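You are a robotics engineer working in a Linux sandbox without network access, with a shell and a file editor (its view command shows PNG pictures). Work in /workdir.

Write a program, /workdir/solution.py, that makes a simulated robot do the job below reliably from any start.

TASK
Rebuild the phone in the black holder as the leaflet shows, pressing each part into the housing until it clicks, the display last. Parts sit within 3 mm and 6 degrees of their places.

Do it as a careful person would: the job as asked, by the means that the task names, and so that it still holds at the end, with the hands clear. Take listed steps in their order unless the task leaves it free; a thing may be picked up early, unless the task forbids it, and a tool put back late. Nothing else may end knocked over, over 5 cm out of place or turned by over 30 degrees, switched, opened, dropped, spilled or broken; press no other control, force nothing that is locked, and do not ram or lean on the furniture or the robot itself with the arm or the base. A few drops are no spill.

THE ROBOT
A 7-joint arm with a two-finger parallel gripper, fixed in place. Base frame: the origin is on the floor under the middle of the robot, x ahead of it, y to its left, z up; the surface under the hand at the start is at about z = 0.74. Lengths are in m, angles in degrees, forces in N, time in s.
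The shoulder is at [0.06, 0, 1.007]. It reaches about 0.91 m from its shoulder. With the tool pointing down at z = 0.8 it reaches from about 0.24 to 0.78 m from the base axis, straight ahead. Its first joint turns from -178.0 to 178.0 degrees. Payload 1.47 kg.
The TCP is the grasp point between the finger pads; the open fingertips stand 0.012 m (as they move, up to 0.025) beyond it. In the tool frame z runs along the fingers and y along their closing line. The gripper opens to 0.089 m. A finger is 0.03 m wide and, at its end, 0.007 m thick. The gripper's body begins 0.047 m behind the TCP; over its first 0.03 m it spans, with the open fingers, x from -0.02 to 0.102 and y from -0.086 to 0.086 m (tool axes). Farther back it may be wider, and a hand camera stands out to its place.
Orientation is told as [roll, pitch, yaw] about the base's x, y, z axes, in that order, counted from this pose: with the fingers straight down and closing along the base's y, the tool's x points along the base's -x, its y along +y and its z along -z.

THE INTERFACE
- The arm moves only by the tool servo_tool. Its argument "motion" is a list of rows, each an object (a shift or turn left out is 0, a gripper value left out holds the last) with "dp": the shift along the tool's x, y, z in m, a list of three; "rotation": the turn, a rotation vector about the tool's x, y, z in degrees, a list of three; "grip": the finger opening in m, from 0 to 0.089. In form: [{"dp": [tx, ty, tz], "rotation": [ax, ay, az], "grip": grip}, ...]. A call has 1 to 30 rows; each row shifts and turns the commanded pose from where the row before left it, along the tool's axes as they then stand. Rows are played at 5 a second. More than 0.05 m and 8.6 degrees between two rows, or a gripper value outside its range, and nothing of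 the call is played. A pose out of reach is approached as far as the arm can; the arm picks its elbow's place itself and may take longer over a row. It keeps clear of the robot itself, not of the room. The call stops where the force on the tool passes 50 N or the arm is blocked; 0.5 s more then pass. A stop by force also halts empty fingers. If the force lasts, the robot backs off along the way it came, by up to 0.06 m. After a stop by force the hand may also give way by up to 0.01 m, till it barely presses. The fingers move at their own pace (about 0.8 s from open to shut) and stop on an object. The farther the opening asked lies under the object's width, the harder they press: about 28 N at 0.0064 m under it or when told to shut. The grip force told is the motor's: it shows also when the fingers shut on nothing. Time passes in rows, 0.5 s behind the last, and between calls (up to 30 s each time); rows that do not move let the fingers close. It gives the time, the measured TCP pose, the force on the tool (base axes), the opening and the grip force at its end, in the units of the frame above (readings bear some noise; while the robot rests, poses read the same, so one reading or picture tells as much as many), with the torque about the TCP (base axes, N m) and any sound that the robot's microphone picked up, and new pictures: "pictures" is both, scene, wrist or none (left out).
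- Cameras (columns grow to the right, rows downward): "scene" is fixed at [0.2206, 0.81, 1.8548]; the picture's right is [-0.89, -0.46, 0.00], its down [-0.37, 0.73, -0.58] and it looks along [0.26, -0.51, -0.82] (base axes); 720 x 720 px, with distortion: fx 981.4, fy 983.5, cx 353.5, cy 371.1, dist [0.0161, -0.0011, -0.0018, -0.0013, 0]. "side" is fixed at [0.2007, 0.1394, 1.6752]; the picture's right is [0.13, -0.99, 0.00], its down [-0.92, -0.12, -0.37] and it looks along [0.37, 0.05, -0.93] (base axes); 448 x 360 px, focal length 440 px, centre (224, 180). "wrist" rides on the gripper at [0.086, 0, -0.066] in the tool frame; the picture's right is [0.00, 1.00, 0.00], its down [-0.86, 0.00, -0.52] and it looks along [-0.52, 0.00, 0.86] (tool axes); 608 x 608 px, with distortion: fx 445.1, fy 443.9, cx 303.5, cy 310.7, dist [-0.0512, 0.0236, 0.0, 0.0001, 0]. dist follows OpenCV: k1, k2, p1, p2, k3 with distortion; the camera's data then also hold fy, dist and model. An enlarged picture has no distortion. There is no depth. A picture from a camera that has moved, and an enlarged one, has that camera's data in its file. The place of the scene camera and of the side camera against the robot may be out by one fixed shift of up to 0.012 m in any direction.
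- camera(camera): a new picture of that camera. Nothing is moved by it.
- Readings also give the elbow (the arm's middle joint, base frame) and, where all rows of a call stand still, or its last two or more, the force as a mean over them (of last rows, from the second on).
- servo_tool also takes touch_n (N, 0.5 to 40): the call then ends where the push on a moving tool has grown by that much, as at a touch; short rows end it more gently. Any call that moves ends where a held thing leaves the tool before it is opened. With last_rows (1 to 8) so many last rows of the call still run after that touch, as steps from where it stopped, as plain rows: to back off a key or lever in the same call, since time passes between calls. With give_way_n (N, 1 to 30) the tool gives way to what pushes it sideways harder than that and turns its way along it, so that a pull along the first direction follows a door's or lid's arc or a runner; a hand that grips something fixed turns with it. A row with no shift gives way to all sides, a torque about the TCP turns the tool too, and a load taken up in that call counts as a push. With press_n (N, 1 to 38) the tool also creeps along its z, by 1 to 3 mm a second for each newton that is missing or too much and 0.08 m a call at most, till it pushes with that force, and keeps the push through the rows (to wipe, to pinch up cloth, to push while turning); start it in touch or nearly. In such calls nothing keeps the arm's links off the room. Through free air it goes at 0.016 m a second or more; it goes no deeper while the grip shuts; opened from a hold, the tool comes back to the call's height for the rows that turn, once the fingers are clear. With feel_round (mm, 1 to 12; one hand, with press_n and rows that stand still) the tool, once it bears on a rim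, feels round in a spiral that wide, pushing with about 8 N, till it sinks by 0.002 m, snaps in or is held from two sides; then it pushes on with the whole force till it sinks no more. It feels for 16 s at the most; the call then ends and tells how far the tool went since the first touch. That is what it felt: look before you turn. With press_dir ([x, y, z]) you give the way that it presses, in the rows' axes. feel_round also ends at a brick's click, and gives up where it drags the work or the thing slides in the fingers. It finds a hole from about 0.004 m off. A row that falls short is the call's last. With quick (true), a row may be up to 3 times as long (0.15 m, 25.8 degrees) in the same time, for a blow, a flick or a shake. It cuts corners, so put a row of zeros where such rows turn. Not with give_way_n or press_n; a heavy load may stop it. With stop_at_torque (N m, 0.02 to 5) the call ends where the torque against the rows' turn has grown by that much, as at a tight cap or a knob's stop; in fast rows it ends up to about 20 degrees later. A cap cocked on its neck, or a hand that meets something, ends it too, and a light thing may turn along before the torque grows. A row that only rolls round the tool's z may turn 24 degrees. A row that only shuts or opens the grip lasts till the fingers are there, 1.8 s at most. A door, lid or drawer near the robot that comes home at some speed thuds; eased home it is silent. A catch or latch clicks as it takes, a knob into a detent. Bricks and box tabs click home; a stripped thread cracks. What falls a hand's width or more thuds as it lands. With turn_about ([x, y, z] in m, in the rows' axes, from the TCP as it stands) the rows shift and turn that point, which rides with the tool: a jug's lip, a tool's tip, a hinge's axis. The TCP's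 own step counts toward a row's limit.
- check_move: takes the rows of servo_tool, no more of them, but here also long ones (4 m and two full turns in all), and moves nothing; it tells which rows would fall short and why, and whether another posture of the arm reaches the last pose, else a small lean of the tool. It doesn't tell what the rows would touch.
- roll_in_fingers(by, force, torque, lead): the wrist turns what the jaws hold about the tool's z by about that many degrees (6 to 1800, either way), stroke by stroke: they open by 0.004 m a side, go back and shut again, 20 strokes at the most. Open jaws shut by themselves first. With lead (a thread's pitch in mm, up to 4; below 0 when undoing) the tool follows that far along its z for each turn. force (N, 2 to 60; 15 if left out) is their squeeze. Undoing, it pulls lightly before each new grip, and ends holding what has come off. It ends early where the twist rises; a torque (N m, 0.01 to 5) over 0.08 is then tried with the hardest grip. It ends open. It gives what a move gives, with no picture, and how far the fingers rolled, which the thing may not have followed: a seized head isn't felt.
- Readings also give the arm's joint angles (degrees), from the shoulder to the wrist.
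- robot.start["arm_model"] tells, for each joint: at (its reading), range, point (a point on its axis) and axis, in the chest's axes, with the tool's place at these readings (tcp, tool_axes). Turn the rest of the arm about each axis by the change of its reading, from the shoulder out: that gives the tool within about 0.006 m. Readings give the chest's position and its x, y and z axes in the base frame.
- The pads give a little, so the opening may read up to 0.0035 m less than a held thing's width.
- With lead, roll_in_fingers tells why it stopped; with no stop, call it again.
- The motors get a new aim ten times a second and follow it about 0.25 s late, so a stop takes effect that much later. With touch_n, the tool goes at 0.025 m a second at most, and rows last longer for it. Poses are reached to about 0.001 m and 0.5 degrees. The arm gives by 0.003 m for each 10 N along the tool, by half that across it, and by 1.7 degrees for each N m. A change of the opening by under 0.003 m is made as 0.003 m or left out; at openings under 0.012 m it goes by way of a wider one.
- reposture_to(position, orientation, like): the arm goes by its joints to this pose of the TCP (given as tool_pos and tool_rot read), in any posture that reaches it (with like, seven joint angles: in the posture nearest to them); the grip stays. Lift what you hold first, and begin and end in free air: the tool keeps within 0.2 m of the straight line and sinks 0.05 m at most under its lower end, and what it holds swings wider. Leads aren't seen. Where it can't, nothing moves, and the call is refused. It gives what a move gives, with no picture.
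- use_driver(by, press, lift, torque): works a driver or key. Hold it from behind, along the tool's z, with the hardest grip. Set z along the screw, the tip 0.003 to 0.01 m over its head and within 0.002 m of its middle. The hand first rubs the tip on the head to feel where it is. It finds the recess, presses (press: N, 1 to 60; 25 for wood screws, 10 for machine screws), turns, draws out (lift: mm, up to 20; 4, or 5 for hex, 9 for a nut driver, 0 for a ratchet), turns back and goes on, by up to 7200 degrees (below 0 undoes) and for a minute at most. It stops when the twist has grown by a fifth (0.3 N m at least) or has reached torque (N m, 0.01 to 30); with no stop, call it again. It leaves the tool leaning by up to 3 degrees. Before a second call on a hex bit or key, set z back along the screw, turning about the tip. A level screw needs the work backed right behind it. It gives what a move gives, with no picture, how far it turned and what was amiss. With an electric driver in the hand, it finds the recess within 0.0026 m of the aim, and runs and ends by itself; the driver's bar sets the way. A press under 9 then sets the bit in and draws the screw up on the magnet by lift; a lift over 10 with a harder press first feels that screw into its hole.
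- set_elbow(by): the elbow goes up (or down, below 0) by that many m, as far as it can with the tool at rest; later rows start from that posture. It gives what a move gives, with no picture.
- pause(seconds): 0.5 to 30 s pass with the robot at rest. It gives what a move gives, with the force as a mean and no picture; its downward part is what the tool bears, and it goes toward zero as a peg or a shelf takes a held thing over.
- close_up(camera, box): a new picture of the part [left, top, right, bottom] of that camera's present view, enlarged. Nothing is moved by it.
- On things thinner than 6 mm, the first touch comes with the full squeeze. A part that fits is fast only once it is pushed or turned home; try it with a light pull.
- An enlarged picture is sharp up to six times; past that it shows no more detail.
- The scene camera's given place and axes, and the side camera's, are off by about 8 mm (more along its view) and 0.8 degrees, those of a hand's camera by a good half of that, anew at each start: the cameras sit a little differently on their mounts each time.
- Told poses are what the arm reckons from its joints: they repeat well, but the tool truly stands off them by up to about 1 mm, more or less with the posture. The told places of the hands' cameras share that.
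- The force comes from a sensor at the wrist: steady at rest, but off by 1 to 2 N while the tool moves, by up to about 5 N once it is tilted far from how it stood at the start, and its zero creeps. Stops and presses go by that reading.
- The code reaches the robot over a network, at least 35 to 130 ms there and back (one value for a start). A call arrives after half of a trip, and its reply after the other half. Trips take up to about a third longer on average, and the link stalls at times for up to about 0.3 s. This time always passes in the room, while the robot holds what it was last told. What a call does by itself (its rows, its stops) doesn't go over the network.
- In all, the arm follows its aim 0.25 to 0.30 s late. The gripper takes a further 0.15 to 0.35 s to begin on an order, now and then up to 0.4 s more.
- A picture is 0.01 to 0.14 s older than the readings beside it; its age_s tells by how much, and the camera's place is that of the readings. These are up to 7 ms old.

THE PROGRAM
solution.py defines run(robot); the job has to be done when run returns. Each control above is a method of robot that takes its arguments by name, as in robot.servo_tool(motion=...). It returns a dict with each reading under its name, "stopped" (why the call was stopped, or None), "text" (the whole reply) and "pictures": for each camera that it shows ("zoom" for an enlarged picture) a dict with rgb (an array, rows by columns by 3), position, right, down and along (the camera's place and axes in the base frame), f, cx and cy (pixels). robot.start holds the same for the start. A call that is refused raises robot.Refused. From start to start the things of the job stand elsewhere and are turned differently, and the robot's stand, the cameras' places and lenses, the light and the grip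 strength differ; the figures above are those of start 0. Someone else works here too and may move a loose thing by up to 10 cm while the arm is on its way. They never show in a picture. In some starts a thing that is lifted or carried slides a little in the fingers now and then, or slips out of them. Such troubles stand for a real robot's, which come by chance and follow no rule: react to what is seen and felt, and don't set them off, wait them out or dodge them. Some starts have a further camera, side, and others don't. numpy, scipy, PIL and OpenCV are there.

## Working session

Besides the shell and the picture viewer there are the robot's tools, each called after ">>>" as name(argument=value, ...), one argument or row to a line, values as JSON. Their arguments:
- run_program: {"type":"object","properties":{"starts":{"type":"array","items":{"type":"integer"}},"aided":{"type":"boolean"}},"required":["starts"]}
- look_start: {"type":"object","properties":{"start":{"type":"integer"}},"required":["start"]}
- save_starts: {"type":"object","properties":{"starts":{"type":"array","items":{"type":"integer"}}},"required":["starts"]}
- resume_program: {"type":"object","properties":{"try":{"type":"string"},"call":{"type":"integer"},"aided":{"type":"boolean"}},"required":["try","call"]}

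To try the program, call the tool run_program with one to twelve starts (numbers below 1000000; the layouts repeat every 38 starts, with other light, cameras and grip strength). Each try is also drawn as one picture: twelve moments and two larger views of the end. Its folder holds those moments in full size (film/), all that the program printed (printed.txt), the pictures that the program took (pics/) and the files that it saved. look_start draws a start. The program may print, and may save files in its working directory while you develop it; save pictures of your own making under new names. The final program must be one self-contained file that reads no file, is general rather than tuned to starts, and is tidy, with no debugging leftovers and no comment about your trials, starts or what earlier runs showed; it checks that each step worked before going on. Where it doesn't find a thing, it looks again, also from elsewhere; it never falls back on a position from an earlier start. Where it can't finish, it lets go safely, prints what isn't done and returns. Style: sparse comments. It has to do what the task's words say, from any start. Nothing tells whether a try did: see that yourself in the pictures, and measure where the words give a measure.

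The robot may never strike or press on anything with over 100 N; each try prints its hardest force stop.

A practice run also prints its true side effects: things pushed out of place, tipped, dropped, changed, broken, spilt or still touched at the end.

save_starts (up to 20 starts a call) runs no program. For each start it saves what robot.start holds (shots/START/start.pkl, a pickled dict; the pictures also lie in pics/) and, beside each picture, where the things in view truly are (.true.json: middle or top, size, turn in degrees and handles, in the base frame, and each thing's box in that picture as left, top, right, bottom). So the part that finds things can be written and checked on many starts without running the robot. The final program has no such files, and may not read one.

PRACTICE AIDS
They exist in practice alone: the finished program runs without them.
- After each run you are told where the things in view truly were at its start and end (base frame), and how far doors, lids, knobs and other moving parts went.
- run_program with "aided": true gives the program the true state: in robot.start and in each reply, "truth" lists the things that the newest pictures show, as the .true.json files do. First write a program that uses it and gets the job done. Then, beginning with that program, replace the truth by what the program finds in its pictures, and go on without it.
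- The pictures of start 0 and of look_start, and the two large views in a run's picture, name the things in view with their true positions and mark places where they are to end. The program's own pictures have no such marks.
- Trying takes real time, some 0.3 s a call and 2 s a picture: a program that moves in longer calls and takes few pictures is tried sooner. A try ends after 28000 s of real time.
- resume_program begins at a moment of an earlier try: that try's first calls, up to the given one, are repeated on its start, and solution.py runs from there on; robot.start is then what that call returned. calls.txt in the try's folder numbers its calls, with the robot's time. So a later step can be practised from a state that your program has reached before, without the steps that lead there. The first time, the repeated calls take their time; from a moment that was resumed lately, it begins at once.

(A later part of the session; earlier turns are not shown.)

```bash
cd /workdir && cat src/f_job.py
```

```text
# ---------------------------------------------------------------- grasps

# facing: where the hand camera points, in the part's frame; offset: along that way; pitch: the lean about the
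# closing line; roll: the share of the part's sideways tilt that the hand follows; slack: the spare opening.
Style = namedtuple("Style", "facing offset pitch roll slack")
Grasp = namedtuple("Grasp", "style tool width opening slant depth")

# How far the fingertips pass a part's top. A flimsy one is held near the tips, since it falls the last of its way.
DEPTH, FLIMSY_DEPTH = 4.3, 3.3
STEEP = 60  # the greatest pitch
PROUD = 1.3  # how far a part stands out before it clicks
# These are pressed with the fingertips along the phone, the others across it, clear of the holder's posts.
LENGTHWISE = (HOUSING, BOARD, BATTERY, SHIELD, DISPLAY)
# These would click in even when askew.
POCKETLESS = (LINK, SHIELD, BRACKET, COVER)


def grasp_at(part, pose, style):
    length, width = part.extent(style.facing)
    depth = FLIMSY_DEPTH if part.flimsy else DEPTH
    frame = pose @ turn(z=style.facing)
    ahead, side = frame[:3, 0], frame[:3, 1]
    slope = np.degrees(np.arcsin(side[2]))
    axes = turn(z=heading(side) - 90) @ turn(x=180 + style.roll * slope) @ turn(y=style.pitch)
    slant = np.arcsin(axes[:3, 2] @ ahead)
    # A slanted pad bears near its lower corner only.
    lead = np.sign(slant) * min(FINGER, 1 / max(np.tan(abs(slant)), 0.01)) - 1.5 * np.sin(slant)
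    corner = apply(inv(axes) @ frame, lattice([style.offset - lead], [-width / 2, width / 2], [part.thick - depth]))
    sides = apply(inv(axes) @ frame, lattice([style.offset], [-width / 2, width / 2], [0, part.thick]))[:, 1]
    width = np.ptp(sides)
    middle = corner[:, 0].mean() + FINGER * np.sign(slant)
    tool = axes @ shift(middle, sides.mean(), corner[:, 2].max() - tip_length(width))
    depth -= max(abs(style.offset - lead) - length / 2, 0) * np.tan(abs(slant))
    return Grasp(style, tool, width, min(width + style.slack, 88.8), slant, depth)


def bite(grasp, short):
    """How much of the pads meets the part if the fingers stop this much short; slanted pads reach lower."""
    return grasp.depth - max(short, 0) - 1.9 * np.cos(grasp.slant) ** 2


def least_bite(part):
    return -2.0 if part.thin else -0.5


def seating(bench, part, hold, width, sink):
    """The cost and the turn of the easiest way to lay a part that is held so into its place."""
    options = []
    for yaw in range(0, 360, part.period or 90):
        tool = bench.seat(part) @ turn(z=yaw) @ hold
        along = abs(tool[:3, 1] @ bench.holder[:3, 0]) > 0.7
        fall = max(sink(fingertips(tool, width, 4)), 0)
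        cost = strain(tool) + 3 * bench.overhang(tool, width + 25) + 2 * fall
        options.append((cost + 3 * (along != (part in LENGTHWISE)) + 2 * (yaw > 0), yaw))
    return min(options)


def parking_cost(part):
    return 80 if part.thin else 30


def pitch_cost(bench, part, pitch):
    """The link is safest between upright fingers, but only their corners reach it once it lies in the phone."""
    if part is LINK and bench.at_seat(part, 8):
        return 0.3 * abs(pitch - 36)
    return 0.3 * abs(pitch) + 8 * (part is LINK and pitch != 0)


def plan_grasp(bench, part, failed, direct):
    """The best way to take the part; direct asks for one that needs no new grip to fit it or to turn it over."""
    pose, options = bench.places[part], []
    for facing in (0, 90, 180, 270):
        length, width = part.extent(facing)
        end = max(length / 2 - (2.5 if part is LINK else 4), 0) * (part.period > 0)
        offsets = np.linspace(-27, 27, 7) if length > 70 else {-end, 0, end}
        rolls = (1, 0.5, 0) if tilt_of(pose) > 4 else [1]
        for style in itertools.product([facing] * (width < 84), offsets, range(-42, STEEP + 1, 6), rolls, (10, 5)):
            style = Style(*style)
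            cost = (0.15 if length > 70 else 1) * abs(style.offset + end * part.overturned)
            cost += pitch_cost(bench, part, style.pitch)
            cost += 6 * (1 - style.roll) + 3 * (style.slack < 10) + 4 * (width > 70)
            cost += sum(40 / (1 + abs(style.offset - f.offset) / 10 + abs(style.pitch - f.pitch) / 30)
                        for f in failed if f.facing == facing)
            options.append((cost, style))
    sink, sink_at_seat = bench.relief(pose, part), bench.relief(bench.seat(part), part)
    best = np.inf, None
    for cost, style in sorted(options):
        if cost >= best[0]:
            break
        grasp = grasp_at(part, pose, style)
        body = apply(grasp.tool, BODY)[:, 2].min()
        cost += strain(grasp.tool) + 0.15 * bench.overhang(grasp.tool, grasp.opening)
        cost += 5 * max(bench.table + 26 - body, 0)
        eye = apply(inv(pose) @ grasp.tool, bench.camera[:3, 3])
        cost += 100 * max(0.5 - eye[2] / norm(eye), 0)
        if cost < best[0]:
            short = max(sink(fingertips(grasp.tool, grasp.width, grasp.opening - grasp.width)), 0)
            purchase = bite(grasp, short)
            cost += 6 * short + 25 * max((1.3 if part.flimsy else 1.5) - purchase, 0)
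            cost += 100 * (purchase < least_bite(part))
            if part.overturned:
                cost += 2 * parking_cost(part) * (style.pitch < STEEP or part.big and grasp.width < 70)
            elif direct and cost < best[0]:
                straight = seating(bench, part, inv(pose) @ shift(z=short) @ grasp.tool, grasp.width, sink_at_seat)[0]
                cost += min(straight if style.roll == 1 else np.inf, parking_cost(part))
            best = min(best, (cost, style))
    log("plan", part, best, to_vector(pose))  #DEV
    return grasp_at(part, pose, best[1])


def plan_shove(bench, part, chance):
    """The pose of the shut fingers and the stroke that push a hemmed-in part to where it can be gripped."""
    pose, options = bench.places[part], []
    sink = bench.relief(pose, part, 220)
    underside = apply(pose, lattice(np.linspace(-0.45, 0.45, 9) * part.w, np.linspace(-0.48, 0.48, 15) * part.h, [0]))
    ways = [(90, -27), (90, 0), (90, 27)] if part.big else [(0, 0), (90, 0)]
    fallen = lying(*pose[:2, 3], underside[:, 2].min(), yaw_of(pose))
    grasps = [grasp_at(part, at, Style(facing, offset, 0, 1, 10)) for at in (pose, fallen) for facing, offset in ways]
    grips = [fingertips(grasp.tool, grasp.width, 14) for grasp in grasps]
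    for facing, yaw, side in itertools.product(range(0, 360, 90), range(0, 360, 90), (0, -0.15, 0.15)):
        length, width = part.extent(facing)
        frame = level(pose @ turn(z=facing) @ shift(-length / 2, side * width, part.thick))
        tool = frame @ lying(-10 if yaw % 180 else -18, 0, tip_length(0) - 4, yaw) @ turn(x=180)
        short = max(sink(fingertips(tool, 0, 3)) + 1, 0)
        tool = shift(z=short) @ tool
        first = 3 * short + 30 * max(short - 2.5, 0) + 40 * abs(side)
        first += strain(tool) + bench.overhang(tool, 0) + chance.uniform(0, 8)
        swept = np.r_[underside + [0, 0, max(sink(underside), 0)], fingertips(tool, 0)]
        for slant in (0, -12, 12):
            blocked = 0
            for distance in range(10, 131, 10):
                stroke = distance * (frame @ turn(z=slant))[:3, 0]
                blocked = max(blocked, sink(swept + stroke) - 1)
                drop = [0, 0, min(sink(underside + stroke), 0)]
                cramp = max(min(sink(tips + stroke + drop) for tips in grips), 0)
                cost = first + 15 * blocked + 12 * min(cramp, 6) + 0.15 * distance + 0.4 * abs(slant)
                options.append((cost + bench.remoteness(pose[:3, 3] + stroke), tool, stroke))
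    log("shove", part, to_vector(pose), [(o[0], to_vector(inv(level(pose)) @ o[1])[:3], o[2] @ pose[:3, :3]) for o in sorted(options, key=lambda o: o[0])[:1]])  #DEV
    return min(options, key=lambda option: option[0])[1:]


# ---------------------------------------------------------------- the job

class Job:
    def __init__(self, robot):
        self.robot = robot
        self.hand = Hand(robot)
        self.bench = Bench(robot, self.hand)
        self.held = self.width = self.hold = None
        self.failed, self.misses, self.clicks, self.misplaced = [], 0, 0, None
        self.doubtful = []

    # ------------------------------------------------------------ taking and carrying

    def held_pose(self):
        return self.hand.pose @ inv(self.hold)

    def mark_let_go(self):
        part, pose = self.held, level(self.held_pose())
        self.bench.places[part] = lying(*pose[:2, 3], self.bench.floor(part, pose), yaw_of(pose))
        self.held = self.misplaced = None

    def check_hold(self):
        hand, part = self.hand, self.held
        if min(hand.opening, hand.squeeze) < 1:
            self.mark_let_go()
            if not self.bench.at_seat(part, 3):
                self.bench.lose(part)
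            raise Trouble(f"the {part} slipped out")
        if hand.opening < self.width - 2.5:
            raise Trouble(f"the {part} turned in the fingers")

    def has_clicked(self, part):
        return part in SEATS and self.hand.clicks > self.clicks

    def carry(self, goal):
        try:
            self.bench.go(goal, load=self.held.corners(inv(self.hold)))
        finally:
            self.check_hold()

    def release(self, slack):
        self.mark_let_go()
        self.hand.grip(self.width + slack)
        self.hand.come_free()

    def find_height(self, part, pose, style):
        """Corrects the height of a part that lies flat: by touch if it is small and free, else by what it lies on.
        Returns None if it isn't felt."""
        hand, bench = self.hand, self.bench
        floor = bench.floor(part, pose)
        if part in POCKETLESS and bench.at_seat(part, 4):
            floor = max(floor, bench.seat(part)[2, 3] + PROUD)
        elif not part.big:
            top = max(pose[2, 3], floor) + part.thick
            tool = grasp_at(part, pose, style).tool
            tool = shift(z=top - lowest(tool, 0)) @ tool
            tips = fingertips(tool, 0, 2)
            if (bench.ground(tips, part) - floor <= tips[:, 2] - tips[:, 2].min() + part.thick / 2).all():
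                hover = max(8, bench.table + PEDESTAL_HEIGHT + 9 - top)
                hand.grip(0)
                hand.settle(shift(z=hover) @ tool, 2, 2)
                touched = hand.feel_down(hover + 8)
                felt = hand.tip - part.thick
                log("touch", felt - pose[2, 3], felt - floor)  #DEV
                hand.rise(hover - 2)
                if not touched or felt < bench.floor(part, pose, min) - 3:
                    return None
                if felt < pose[2, 3] + 4.5:
                    return bench.lens.at_height(level(pose), felt)
        return bench.lens.at_height(level(pose), floor) if -6 < pose[2, 3] - floor < 3 else pose

    def shove(self, part):
        hand, bench = self.hand, self.bench
        tool, stroke = plan_shove(bench, part, hand.chance)
        way = stroke / norm(stroke)
        self.failed, self.misses = [], 0
        bench.go(shift(z=10) @ tool, grip=0)
        if hand.feel_down(10 + 2 * part.thin) and not part.thin:
            hand.rise(1)
        hand.move(shift(*way * min(norm(stroke) + 6, 48)) @ hand.aim, 4, touch_n=6)
        log("shoved", hand.pose[:3, 3] - tool[:3, 3], stroke, hand.stopped)  #DEV
        bench.places[part] = shift(*hand.pose[:2, 3] - tool[:2, 3]) @ bench.places[part]
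        hand.move(shift(*-4 * way) @ shift(z=4) @ hand.aim)

    def approach(self, part, direct):
        """Stands over the part, checks that it is still there, and returns the grasp to use."""
        hand, bench = self.hand, self.bench
        grasp = plan_grasp(bench, part, self.failed, direct)
        self.failed.append(grasp.style)
        bench.go(shift(z=29) @ grasp.tool, grip=grasp.opening + 20)
        pose = bench.sight(part, bench.places[part], 15, least=0.5)
        if pose is not None and tilt_of(pose) < (1.5 if part.big else 5):
            pose = self.find_height(part, pose, grasp.style)
        if pose is None or not bench.could_lie(part, pose):
            bench.lose(part)
            raise Trouble(f"the {part} is not where it was seen")
        bench.places[part] = pose
        grasp = plan_grasp(bench, part, self.failed[:-1], direct)
        self.failed[-1] = grasp.style
        short = bench.relief(pose, part)(fingertips(grasp.tool, grasp.width, 4))
        if bite(grasp, short) < least_bite(part) + 1.5 * self.misses:
            self.shove(part)
            raise Trouble(f"the {part} had to be pushed into the open")
        if gap(hand.aim, grasp.tool)[1] > 8 or norm(hand.aim[:2, 3] - grasp.tool[:2, 3]) > 10:
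            bench.go(shift(z=25) @ grasp.tool, grip=grasp.opening)
        return grasp

    def pick(self, part, direct=True):
        """Lifts the part. Returns the pitch of the grasp and whether the part sits squarely in the fingers."""
        hand, bench = self.hand, self.bench
        grasp = self.approach(part, direct)
        pose = bench.places[part]
        flat = not part.big and tilt_of(pose) < 5
        hand.settle(shift(*10.5 * pose[:3, 2]) @ grasp.tool, grip=grasp.opening)
        hand.grip(grasp.opening)
        seen = bench.sight(part, pose, 4, LEVEL if flat else FREE)
        if seen is None or gap(seen, pose)[0] > 7:
            raise Trouble(f"the {part} is no longer where it was")
        pose = bench.places[part] = seen
        grasp = grasp_at(part, pose, grasp.style)
        hand.settle(shift(*7.5 * pose[:3, 2]) @ grasp.tool, 0.7, 2)
        self.misses += 1
        arrived = hand.move(grasp.tool, 1, touch_n=2.5) and hand.settle(grasp.tool, 0.6, 0.4 if part.flimsy else 0.6)
        purchase = bite(grasp, hand.pose[2, 3] - grasp.tool[2, 3])
        log("depth", grasp.depth - hand.pose[2, 3] + grasp.tool[2, 3], purchase, hand.force)  #DEV
        if purchase < -1:
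            raise Trouble(f"something is in the fingers' way at the {part}")
        if purchase < 1.5 and not arrived:
            hand.play([shift(z=-1) @ hand.aim] * 2)
        # Fingers that shut in one go knock the part askew.
        hand.grip(grasp.width + 1.2)
        hand.grip(grasp.width - 3)
        if part.big and purchase > 1.5:
            hand.grip(grasp.width - 6.2)
        self.held, self.width, self.hold = part, grasp.width, inv(pose) @ hand.pose
        if self.has_clicked(part):
            raise Trouble(f"the {part} clicked in as it was gripped")
        hand.rise(15, 6)
        raised = tilt_of(pose) < 5 and pose[2, 3] > bench.floor(part, pose) + 4
        if raised and not (part.overturned or part is BATTERY or bench.at_seat(part, 30)):
            bench.pedestals.append(Block(level(pose), part.w - 3, part.h - 3))
        self.check_hold()
        self.failed, self.misses = self.failed[:-1], 0
        del bench.places[part]
        self.look_in_hand()
        return grasp.style.pitch, flat or part.big and grasp.style.roll == 1

    def look_in_hand(self):
        part, guess = self.held, self.held_pose()
        if part.big:
            pose = self.bench.sight(part, guess, 8, FREE, 0.55)
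        else:
            pose = self.bench.sight(part, guess, 4, TIPPED, 0.6 if part.thin else 0.45 if part.marks else 0.7)
        if pose is not None:
            if not part.big and gap(guess, pose)[1] < 25:
                # A small part rights itself as it is set down.
                pose = shift(*(pose - guess)[:3] @ [0, 0, part.thick / 2, 1]) @ guess
            self.hold = inv(pose) @ self.hand.pose

    def lay_aside(self, attitude):
        """Sets the held part on a clear patch of table, tilted by attitude, if possible turned as in the phone."""
        hand, bench, part = self.hand, self.bench, self.held
        hold = attitude @ self.hold
        hold = shift(z=-min(part.corners(attitude)[:, 2].min(), lowest(hold, self.width))) @ hold
        spot = bench.clear_patch(max(part.radius + 5, 55))
        goals = {yaw: lying(*spot, yaw_of(bench.holder) + yaw) @ hold for yaw in range(-180, 180, 15)}

        def cost(yaw):
            body = apply(goals[yaw], BODY)
            return strain(goals[yaw]) + (yaw / 60) ** 2 + 5 * max((bench.ground(body) + 8 - body[:, 2]).max(), 0)

        self.carry(shift(z=22) @ goals[min(goals, key=cost)])
        touched = hand.feel_down(28, 3)
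        self.check_hold()
        if not touched:
            raise Trouble(f"there was nothing to lay the {part} on")
        pose = self.held_pose()
        self.release(6)
        return pose

    def park(self):
        # The fingers are to be level, even if the part is not square in them.
        closing = self.hold[:3, 1]
        self.lay_aside(turn(*np.degrees(np.cross(closing, closing * [1, 1, 0]))))

    def turn_over(self):
        """Gives the held part a quarter turn, sets it down, and tips it on if it then stands on an edge."""
        hand, bench, part = self.hand, self.bench, self.held
        corners = part.corners(self.lay_aside(turn(*-90 * self.hold[:3, 1])))
        bench.lose(part)
        height = np.ptp(corners[:, 2])
        if height > 8:
            frame = lying(*corners.mean(0)[:2], bench.table + height - 2.5 + tip_length(0), heading(hand.pose[:3, 0]))
            tool = min((frame @ lying(-18, 0, 0, yaw) @ turn(x=180) for yaw in (-90, 90)), key=strain)
            bench.go(tool, grip=0)
            hand.move(shift(*(10 + 0.8 * height) * frame[:3, 0]) @ tool, 3, touch_n=4)
            hand.rise(10)

    # ------------------------------------------------------------ fitting

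    def watch_phone(self):
        """Finds the phone anew, or the holder while that is empty."""
        bench = self.bench
        model, guess = (HOLDER, bench.holder) if bench.phone is None else (assembly(bench.fitted), bench.phone)
        view = bench.look(model.corners(guess, 5))
        view.hide(self.held.corners(self.held_pose(), 1))
        fit = max((fit_pose(view, model, guess, RAISED, reach) for reach in (1.2, 3)), key=lambda f: f.agreement)
        log("phone", to_vector(inv(guess) @ fit.pose), fit.agreement, fit.visible)  #DEV
        if fit.agreement > 0.5 and bench.phone is None:
            bench.holder = fit.pose
        elif fit.agreement > 0.5 and fit.pose[2, 3] < bench.holder[2, 3] + PLATE_HEIGHT + 2.5:
            bench.phone = fit.pose

    def lies_in_holder(self, pose):
        off = inv(self.bench.holder @ shift(z=PLATE_HEIGHT)) @ pose
        return max(norm(off[:2, 3]), abs(yaw_of(off)), HOUSING.corners(off)[:, 2].max() - HOUSING.thick) < 2.5

    def check_phone(self):
        """Looks whether the phone has been pulled out of the holder, and if so has it laid in again."""
        bench = self.bench
        bench.aim_camera(bench.phone[:3, 3], 230, np.clip(twist_of(self.hand.pose), -95, 95), 0)
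        pose = bench.sight(HOUSING, bench.phone, 15, least=0.6)
        if pose is not None and self.lies_in_holder(pose):
            bench.phone = level(pose)
        elif pose is not None:
            bench.phone, bench.places[HOUSING], self.misplaced = None, pose, HOUSING
            raise Trouble("the phone has left its place in the holder")

    def lay_in(self):
        hand, bench, part = self.hand, self.bench, self.held
        posts = bench.holder[2, 3] + POST_HEIGHT
        hover = max(8.5 if part is HOUSING else 6, posts + 2 - lowest(bench.seat(part) @ self.hold, self.width))
        self.carry(shift(z=hover + 2) @ bench.seat(part) @ self.hold)
        if part is not DISPLAY:
            self.watch_phone()
        for attempt in range(6):
            self.look_in_hand()
            off = to_vector(inv(bench.seat(part)) @ self.held_pose())
            log("over", off)  #DEV
            if attempt and norm(off[:2]) + np.radians(abs(off[5])) * part.radius < 0.55:
                break
            hand.settle(shift(z=hover) @ bench.seat(part) @ self.hold, 0.35)
            self.check_hold()
        # Fingers that open down between two edges would pull the phone up with them.
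        room = -bench.relief(bench.seat(part), part)(fingertips(hand.pose, self.width, 5))
        hand.feel_down(hover + 3 if part.big or part.thin else min(hover + 3, room))
        self.check_hold()
        log("put", to_vector(inv(bench.seat(part)) @ self.held_pose()))  #DEV
        self.release(4)

    def stand_over(self, part, opening):
        """Brings the fingertips over the part's place, clear of the posts. Returns the pose where they meet it."""
        hand, bench = self.hand, self.bench
        facing = 90 if part in LENGTHWISE else 180 * (abs(yaw_of(inv(bench.phone) @ hand.pose)) > 90)
        inward = 3.7 if part in (LINK, COVER) else 0
        tool = bench.seat(part) @ lying(-inward, 0, part.thick + tip_length(opening), facing) @ turn(x=180)
        if gap(hand.aim, tool)[1] > 10:
            bench.go(shift(z=20) @ tool, grip=opening)
        hand.settle(shift(z=9) @ tool, 0.5 if opening else 1, grip=opening)
        hand.grip(opening)
        return tool

    def square_up(self, part):
        """Straightens a part that lies askew in its place by closing the fingers on it."""
        hand, width = self.hand, part.w if part in LENGTHWISE else part.h
        self.stand_over(part, width + 9)
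        hand.feel_down(12)
        hand.grip(width - 1.5)
        log("squared", hand.tip - self.bench.phone[2, 3], hand.opening, hand.squeeze)  #DEV
        hand.grip(width + 4)
        hand.come_free()

    def make_fast(self, part, squarings=2):
        """Checks that a part lies in its place and presses it home. Returns whether that worked."""
        bench = self.bench
        seat = bench.seat(part) @ shift(z=0 if part is HOUSING else PROUD)
        pose = bench.sight(part, seat, 8, FREE if part.big else LEVEL, 0.5 if part.marks else 0.8)
        if pose is None:
            # A dark module may be in its pocket all the same.
            return not (part.big or part.thin) and self.press(part)
        bench.places[part] = pose
        off = inv(seat) @ bench.lens.at_height(pose, seat[2, 3])
        askew = abs(wrap(yaw_of(off), part.period)) if part.period else 0
        if part is HOUSING:
            return self.lies_in_holder(pose)
        sticks_out = (abs(part.corners(off)[:, :2]).max(0) - [part.w / 2, part.h / 2]).max()
        # The link lies too low between its neighbours to be squared up.
        loose = part in POCKETLESS and part is not LINK and not self.has_clicked(part)
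        if loose and squarings and askew > 3 and sticks_out < 4:
            self.square_up(part)
            return self.make_fast(part, squarings - 1)
        limit = 4 if part.big else 12
        straight = askew < (5.2 if part in POCKETLESS else limit) and tilt_of(off) < limit
        return straight and norm(off[:2, 3]) < 2.5 and self.press(part)

    def press(self, part):
        """Presses on the part's place with shut fingers. Returns whether the part has clicked."""
        hand, tool = self.hand, self.stand_over(part, 0)
        if hand.feel_down(12) and hand.pose[2, 3] < tool[2, 3] + PROUD + 2:
            log("felt", hand.pose[2, 3] - tool[2, 3])  #DEV
            hand.push(42 if part is DISPLAY else 27, lambda: self.has_clicked(part))
        hand.settle(shift(z=18) @ tool, 2, 2)
        return self.has_clicked(part)

    def fetch(self, part):
        """Brings the part to its place. Returns False if it had to be set down or turned over on the way."""
        bench = self.bench
        face = bench.locate(part)
        if face is not part:
            if self.pick(face)[0] == STEEP and (self.width > 70 or not face.big):
                self.turn_over()
            else:
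                self.park()
            return False
        if self.misplaced is part or not bench.at_seat(part, 8):
            square = self.pick(part)[1]
            cost, yaw = seating(bench, part, self.hold, self.width, bench.relief(bench.seat(part), part))
            if not square or cost > parking_cost(part):
                self.park()
                return False
            self.hold = turn(z=yaw) @ self.hold
            self.lay_in()
        return True

    def install(self, part):
        """One attempt at a part. Returns whether it is in."""
        bench = self.bench
        if part is not HOUSING and bench.phone is None and not self.install(HOUSING):
            return False
        if not (self.has_clicked(part) or self.fetch(part)):
            return False
        if not self.make_fast(part):
            if not self.has_clicked(part):
                self.misplaced = part
                if part not in (HOUSING, DISPLAY):
                    self.check_phone()
                raise Trouble(f"the {part} did not go in")
            self.doubtful.append(part)
        pose = bench.places.pop(part, None)
        if part is HOUSING:
            bench.phone = level(pose)
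        else:
            bench.fitted.append(part)
        return True

    def secure_phone(self):
        if self.bench.phone is None:
            return self.install(HOUSING)
        self.check_phone()
        return True

    def clear_battery(self):
        """Takes the battery aside if it lies on or next to the holder or another part."""
        bench = self.bench
        battery = bench.locate(BATTERY)
        others = [block_of(HOLDER, bench.holder), *bench.unnamed]
        others += [block_of(part, pose) for part, pose in bench.places.items() if part is not battery]
        points = grid_on(bench.places[battery], battery.w, battery.h, 0.25)
        if len(bench.places) <= len(SEATS) or min(beyond(block, points).min() for block in others) < 22:
            self.pick(battery, direct=False)
            self.park()
        return True

    # ------------------------------------------------------------ the whole

    def let_go(self):
        if self.held:
            self.hand.feel_down(80, 3)
            self.release(6)
        else:
            self.hand.come_free()
        self.hand.grip(self.hand.opening + 15)

    def persist(self, step, *args):
        self.failed, self.misses, self.clicks, self.misplaced = [], 0, self.hand.clicks, None
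        self.bench.hint, self.bench.tried = None, []
        patience = 20
        while patience > 0:
            patience -= 1
            try:
                if step(*args):
                    return
            except (Trouble, self.robot.Refused) as trouble:
                print(f"Trying again: {trouble}.")
                log("TROUBLE", trouble)  #DEV
                if "nowhere" in str(trouble) and patience < 15: raise  #DEV
                patience -= 5 * isinstance(trouble, Lost)
                self.let_go()
        raise Trouble("a step kept failing")

    def rebuild(self):
        self.bench.survey()
        checkpoint(self, "survey")  #DEV
        self.persist(self.clear_battery)
        for part in [HOUSING, *SEATS]:
            checkpoint(self, part.name)  #DEV
            if part is DISPLAY:
                self.persist(self.secure_phone)
            self.persist(self.install, part)

    def withdraw(self):
        self.let_go()
        self.hand.move(shift(z=100) @ self.bench.drawn_back(self.hand.aim, self.hand.opening), touch_n=8)


def run(robot):
    job = Job(robot)
    for step in (job.rebuild, job.withdraw):
        try:
            step()
        except (Trouble, robot.Refused) as trouble:
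            print(f"Stopped: {trouble}.")
    left = [HOUSING] * (job.bench.phone is None) + [part for part in SEATS if part not in job.bench.fitted]
    for part in left:
        print(f"The {part} is not fitted.")
    for part in job.doubtful:
        print(f"The {part} clicked in, but was not seen to sit straight.")
    if not left and not job.doubtful:
        print("The phone is rebuilt.")
```

```bash
cd /workdir && cat src/d_hand.py && cat src/a_geom.py
```

```text
# ---------------------------------------------------------------- the arm

DOWN = turn(y=180)
SHOULDER = np.array([60.0, 0.0, 1007.0])
UPPER_ARM, FOREARM, WRIST_OFFSET, HAND_LENGTH = 298, 351, 76, 247
FINGER = 14.5  # half a fingertip's width
BODY = lattice([-20, 108], range(-60, 61, 10), [-47])  # the lower edges of the gripper's body


def tip_length(opening):
    """How far the fingertips stand beyond the TCP at this opening."""
    return np.interp(opening, [0, 10, 20, 32, 45, 60, 75, 89], [23.6, 24.4, 24.5, 24.1, 22.8, 20.5, 16.6, 11.6])


def fingertips(pose, opening, wider=0.0):
    """Points on the ends and lower edges of the fingers, from this opening to a wider one."""
    ys = np.arange(opening / 2 + 1, (opening + wider) / 2 + 8.5, 1.2)
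    ends = lattice(np.linspace(-FINGER, FINGER, 21), [*ys, *-ys], [0])
    edges = lattice([-FINGER, FINGER], [*ys, *-ys], range(-16, 0, 2))
    return apply(pose @ shift(z=tip_length(opening)), np.r_[ends, edges])


def lowest(pose, opening):
    half = opening / 2 + 8
    return apply(pose, lattice([-FINGER, FINGER], [-half, half], [tip_length(opening)]))[:, 2].min()


def azimuth(point):
    return heading(point[:2] - SHOULDER[:2])


def lean_of(pose):
    """The turn that takes straight down to the tool's axis."""
    axis = np.cross([0, 0, -1], pose[:3, 2])
    return axis / max(norm(axis), 1e-9) * tilt_of(pose)


def twist_of(pose):
    """The wrist's turn: 0 with the hand camera on the far side, near 180 at the last joint's ends."""
    return wrap(yaw_of(turn(*-lean_of(pose)) @ pose) - azimuth(pose[:3, 3]))


def to_polar(pose):
    point = pose[:3, 3]
    return np.r_[azimuth(point), norm(point[:2] - SHOULDER[:2]), point[2], twist_of(pose), lean_of(pose)]


def from_polar(bearing, radius, z, twist, *lean):
    point = apply(lying(*SHOULDER[:2], z, bearing), [radius, 0, 0])
    return shift(*point) @ turn(*lean) @ turn(z=bearing + twist) @ turn(x=180)


def strain(pose):
    """A cost that rises toward the ends of the arm's reach and of the wrist's turn, and toward a straight wrist."""
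    axis = pose[:3, 2]
    wrist = pose[:3, 3] - HAND_LENGTH * axis - SHOULDER
    across = wrist - wrist @ axis * axis
    wrist -= WRIST_OFFSET * across / max(norm(across), 1)
    stretch, twist = norm(wrist), abs(twist_of(pose))
    at_wrist = np.arccos(min((stretch ** 2 + FOREARM ** 2 - UPPER_ARM ** 2) / (2 * FOREARM * stretch), 1))
    dip = 0.22 + at_wrist - np.arcsin(wrist[2] / stretch)
    bend = -axis @ np.r_[np.sin(dip) * wrist[:2] / norm(wrist[:2]), np.cos(dip)]
    return (5 * max(stretch - 632, 0) + 150 * max(0.25 - bend, 0)
            + 5 * max(twist + tilt_of(pose) - 163, 0) + 0.05 * max(twist - 100, 0) + 0.002 * twist)


class Hand:
    def __init__(self, robot):
        self.robot = robot
        self.clicks = 0
        self.note(robot.start)
        self.aim, self.free = self.pose.copy(), self.force
        self.chance = np.random.default_rng(0)

    def note(self, reply):
        self.pose = shift(*np.multiply(reply["tool_pos"], 1000.0))
        self.pose[:3, :3] = Rotation.from_euler("xyz", reply["tool_rot"], degrees=True).as_matrix() @ DOWN[:3, :3]
        self.opening = reply["grip_width"] * 1000.0
        self.squeeze = reply["finger_force"]
        self.tip = lowest(self.pose, self.opening)
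        self.force = np.array(reply.get("mean force", reply["ft_force"]), float)
        self.joints = reply["joint angles"]
        self.stopped = reply["stopped"]
        self.clicks += str(reply.get("heard")).count("snap")
        log_reply(self, reply)  #DEV

    def play(self, poses, grip=None, **options):
        """Runs through the poses, one a row. Returns whether it got to the end."""
        if "touch_n" in options:
            self.free = self.force
        for first in range(0, len(poses), 30):
            rows, last = [], self.aim
            for pose in poses[first:first + 30]:
                v = to_vector(inv(last) @ pose)
                rows.append({"dp": (v[:3] / 1000).tolist(), "rotation": v[3:].tolist()})
                last = pose
            if grip is not None and first == 0:
                rows[0]["grip"] = float(np.clip(grip, 0, 88.8)) / 1000
            self.note(self.robot.servo_tool(motion=rows, **options))
            if self.stopped:
                way = last[:3, 3] - self.aim[:3, 3]
                way /= max(norm(way), 1e-9)
                last = shift(*way * (way @ (self.pose[:3, 3] - self.aim[:3, 3]))) @ self.aim
            off, angle = gap(last, self.pose)
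            arrived = off < 2 + 0.8 * norm(self.force) and angle < 1.5 + 0.1 * norm(self.force)
            self.aim = last if arrived and "press_n" not in options else self.pose.copy()
            if self.stopped or off > 6 + 0.8 * norm(self.force) or angle > 5:
                return False
        return True

    def line(self, goal, step=40.0, start=None):
        """Rows toward the goal, round the base and never across the last joint's end."""
        a, b = to_polar(self.aim if start is None else start), to_polar(goal)
        d = b - a
        length = norm([np.radians(d[0]) * max(a[1], b[1]), d[1], d[2]])
        count = int(max(length / step, (abs(d[0] + d[3]) + norm(d[4:])) / 8)) + 1
        return [from_polar(*v) for v in np.linspace(a, b, count + 1)[1:]]

    def move(self, goal, step=40.0, **options):
        return self.play(self.line(goal, step), **options)

    def settle(self, goal, across=1.0, up=1.0, grip=None):
        """Comes to rest at goal. The arm stops a little off by chance, so it steps back and tries again."""
        way, force = self.line(goal, 20), self.force
        for _ in range(10):
            guard = {"touch_n": 8} if goal[2, 3] < self.aim[2, 3] - 4 else {}
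            if not self.play(way + [goal] * 2, grip, **guard) or self.force[2] > force[2] + 4:
                return False
            miss = self.pose[:3, 3] - goal[:3, 3]
            self.aim = self.aim @ from_vector(to_vector(inv(self.aim) @ self.pose) * np.repeat([0.5, 0.25], 3))
            if norm(miss[:2]) < across and abs(miss[2]) < up and gap(goal, self.pose)[1] < 0.6:
                break
            jog = from_vector(self.chance.uniform(-1, 1, 6) * [1.5, 1.2, 1, 0.7, 0.7, 0.7])
            way, grip = [shift(z=2) @ goal @ jog, goal], None
        return True

    def grip(self, opening):
        self.play([self.aim] * 3, grip=opening)

    def feel_down(self, distance, force=2):
        """Sinks slowly. Returns whether it touched something."""
        self.move(shift(z=-distance) @ self.aim, 1, touch_n=force)
        return bool(self.stopped)

    def push(self, limit, done):
        """Pushes down ever harder until done() or the limit, easing the sideways force, and lets up again."""
        start = self.aim
        for _ in range(15):
            if done() or norm(self.force) > limit or not self.play([shift(*0.15 * self.force[:2], -3) @ self.aim] * 3):
                break
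        log("push", to_vector(inv(start) @ self.pose), self.force, done())  #DEV
        self.play([start, shift(z=4) @ start])

    def rise(self, distance, step=20):
        self.move(shift(z=distance) @ self.aim, step)

    def come_free(self):
        """Rises, easing away from whatever the fingers rub on, since they would drag it up."""
        for _ in range(3):
            side = (self.force - self.free)[:2]
            if norm(side) > 0.35:
                self.play([shift(*0.7 * side / norm(side), 0.7) @ self.aim] * 3)
                log("eased", side, self.force - self.free)  #DEV
        self.rise(12, 6)

    def raise_elbow(self):
        if abs(self.joints[2]) > 25:
            self.note(self.robot.set_elbow(by=0.2))
            self.aim = self.pose.copy()

    def untangle(self):
        if abs(self.joints[2]) > 75 or abs(self.joints[4]) > 110:
            self.rise(max(SHOULDER[2] - 60 - self.aim[2, 3], 0), 40)
            self.face(azimuth(self.pose[:3, 3]))

    def face(self, bearing):
        """Takes up a plain posture, elbow up, high over the table."""
        goal = from_polar(bearing, 400, SHOULDER[2] + 50, 0, 0, 0, 0)
        angles = Rotation.from_matrix((goal @ DOWN)[:3, :3]).as_euler("xyz", degrees=True)
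        self.note(self.robot.reposture_to(position=(goal[:3, 3] / 1000).tolist(), orientation=angles.tolist(),
                                          like=[float(bearing), 10, 0, 100, 0, 70, 0]))
        self.aim = goal

"""Rebuilds the phone in its holder. Lengths are in mm, angles in degrees, poses are 4x4 matrices."""
import copy
import itertools
from collections import namedtuple

import cv2
import numpy as np
from scipy.optimize import least_squares
from scipy.spatial.transform import Rotation


class Trouble(Exception):
    """A step did not work."""


class Lost(Trouble):
    """A search of the whole bench found nothing."""


# ---------------------------------------------------------------- geometry

def shift(x=0.0, y=0.0, z=0.0):
    pose = np.eye(4)
    pose[:3, 3] = x, y, z
    return pose


def turn(x=0.0, y=0.0, z=0.0):
    pose = np.eye(4)
    pose[:3, :3] = cv2.Rodrigues(np.radians([x, y, z], dtype=float))[0]
    return pose


def from_vector(v):
    return shift(*v[:3]) @ turn(*v[3:6])


def to_vector(pose):
    return np.r_[pose[:3, 3], Rotation.from_matrix(pose[:3, :3]).as_rotvec(degrees=True)]


def inv(pose):
    out = np.eye(4)
    out[:3, :3] = pose[:3, :3].T
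    out[:3, 3] = -pose[:3, 3] @ pose[:3, :3]
    return out


def apply(pose, points):
    return np.asarray(points, float) @ pose[:3, :3].T + pose[:3, 3]


def norm(v):
    return np.linalg.norm(v, axis=-1)


def wrap(angle, period=360.0):
    return (angle + period / 2) % period - period / 2


def heading(v):
    return np.degrees(np.arctan2(v[1], v[0]))


def yaw_of(pose):
    return heading(pose[:2, 0])


def tilt_of(pose):
    return np.degrees(np.arccos(min(1.0, abs(pose[2, 2]))))


def lying(x, y, z, yaw):
    return shift(x, y, z) @ turn(z=yaw)


def gap(a, b):
    """Distance and angle between two poses."""
    v = to_vector(inv(a) @ b)
    return norm(v[:3]), norm(v[3:])


def lattice(*axes):
    return np.stack(np.meshgrid(*axes, indexing="ij"), -1).reshape(-1, len(axes)).astype(float)
```

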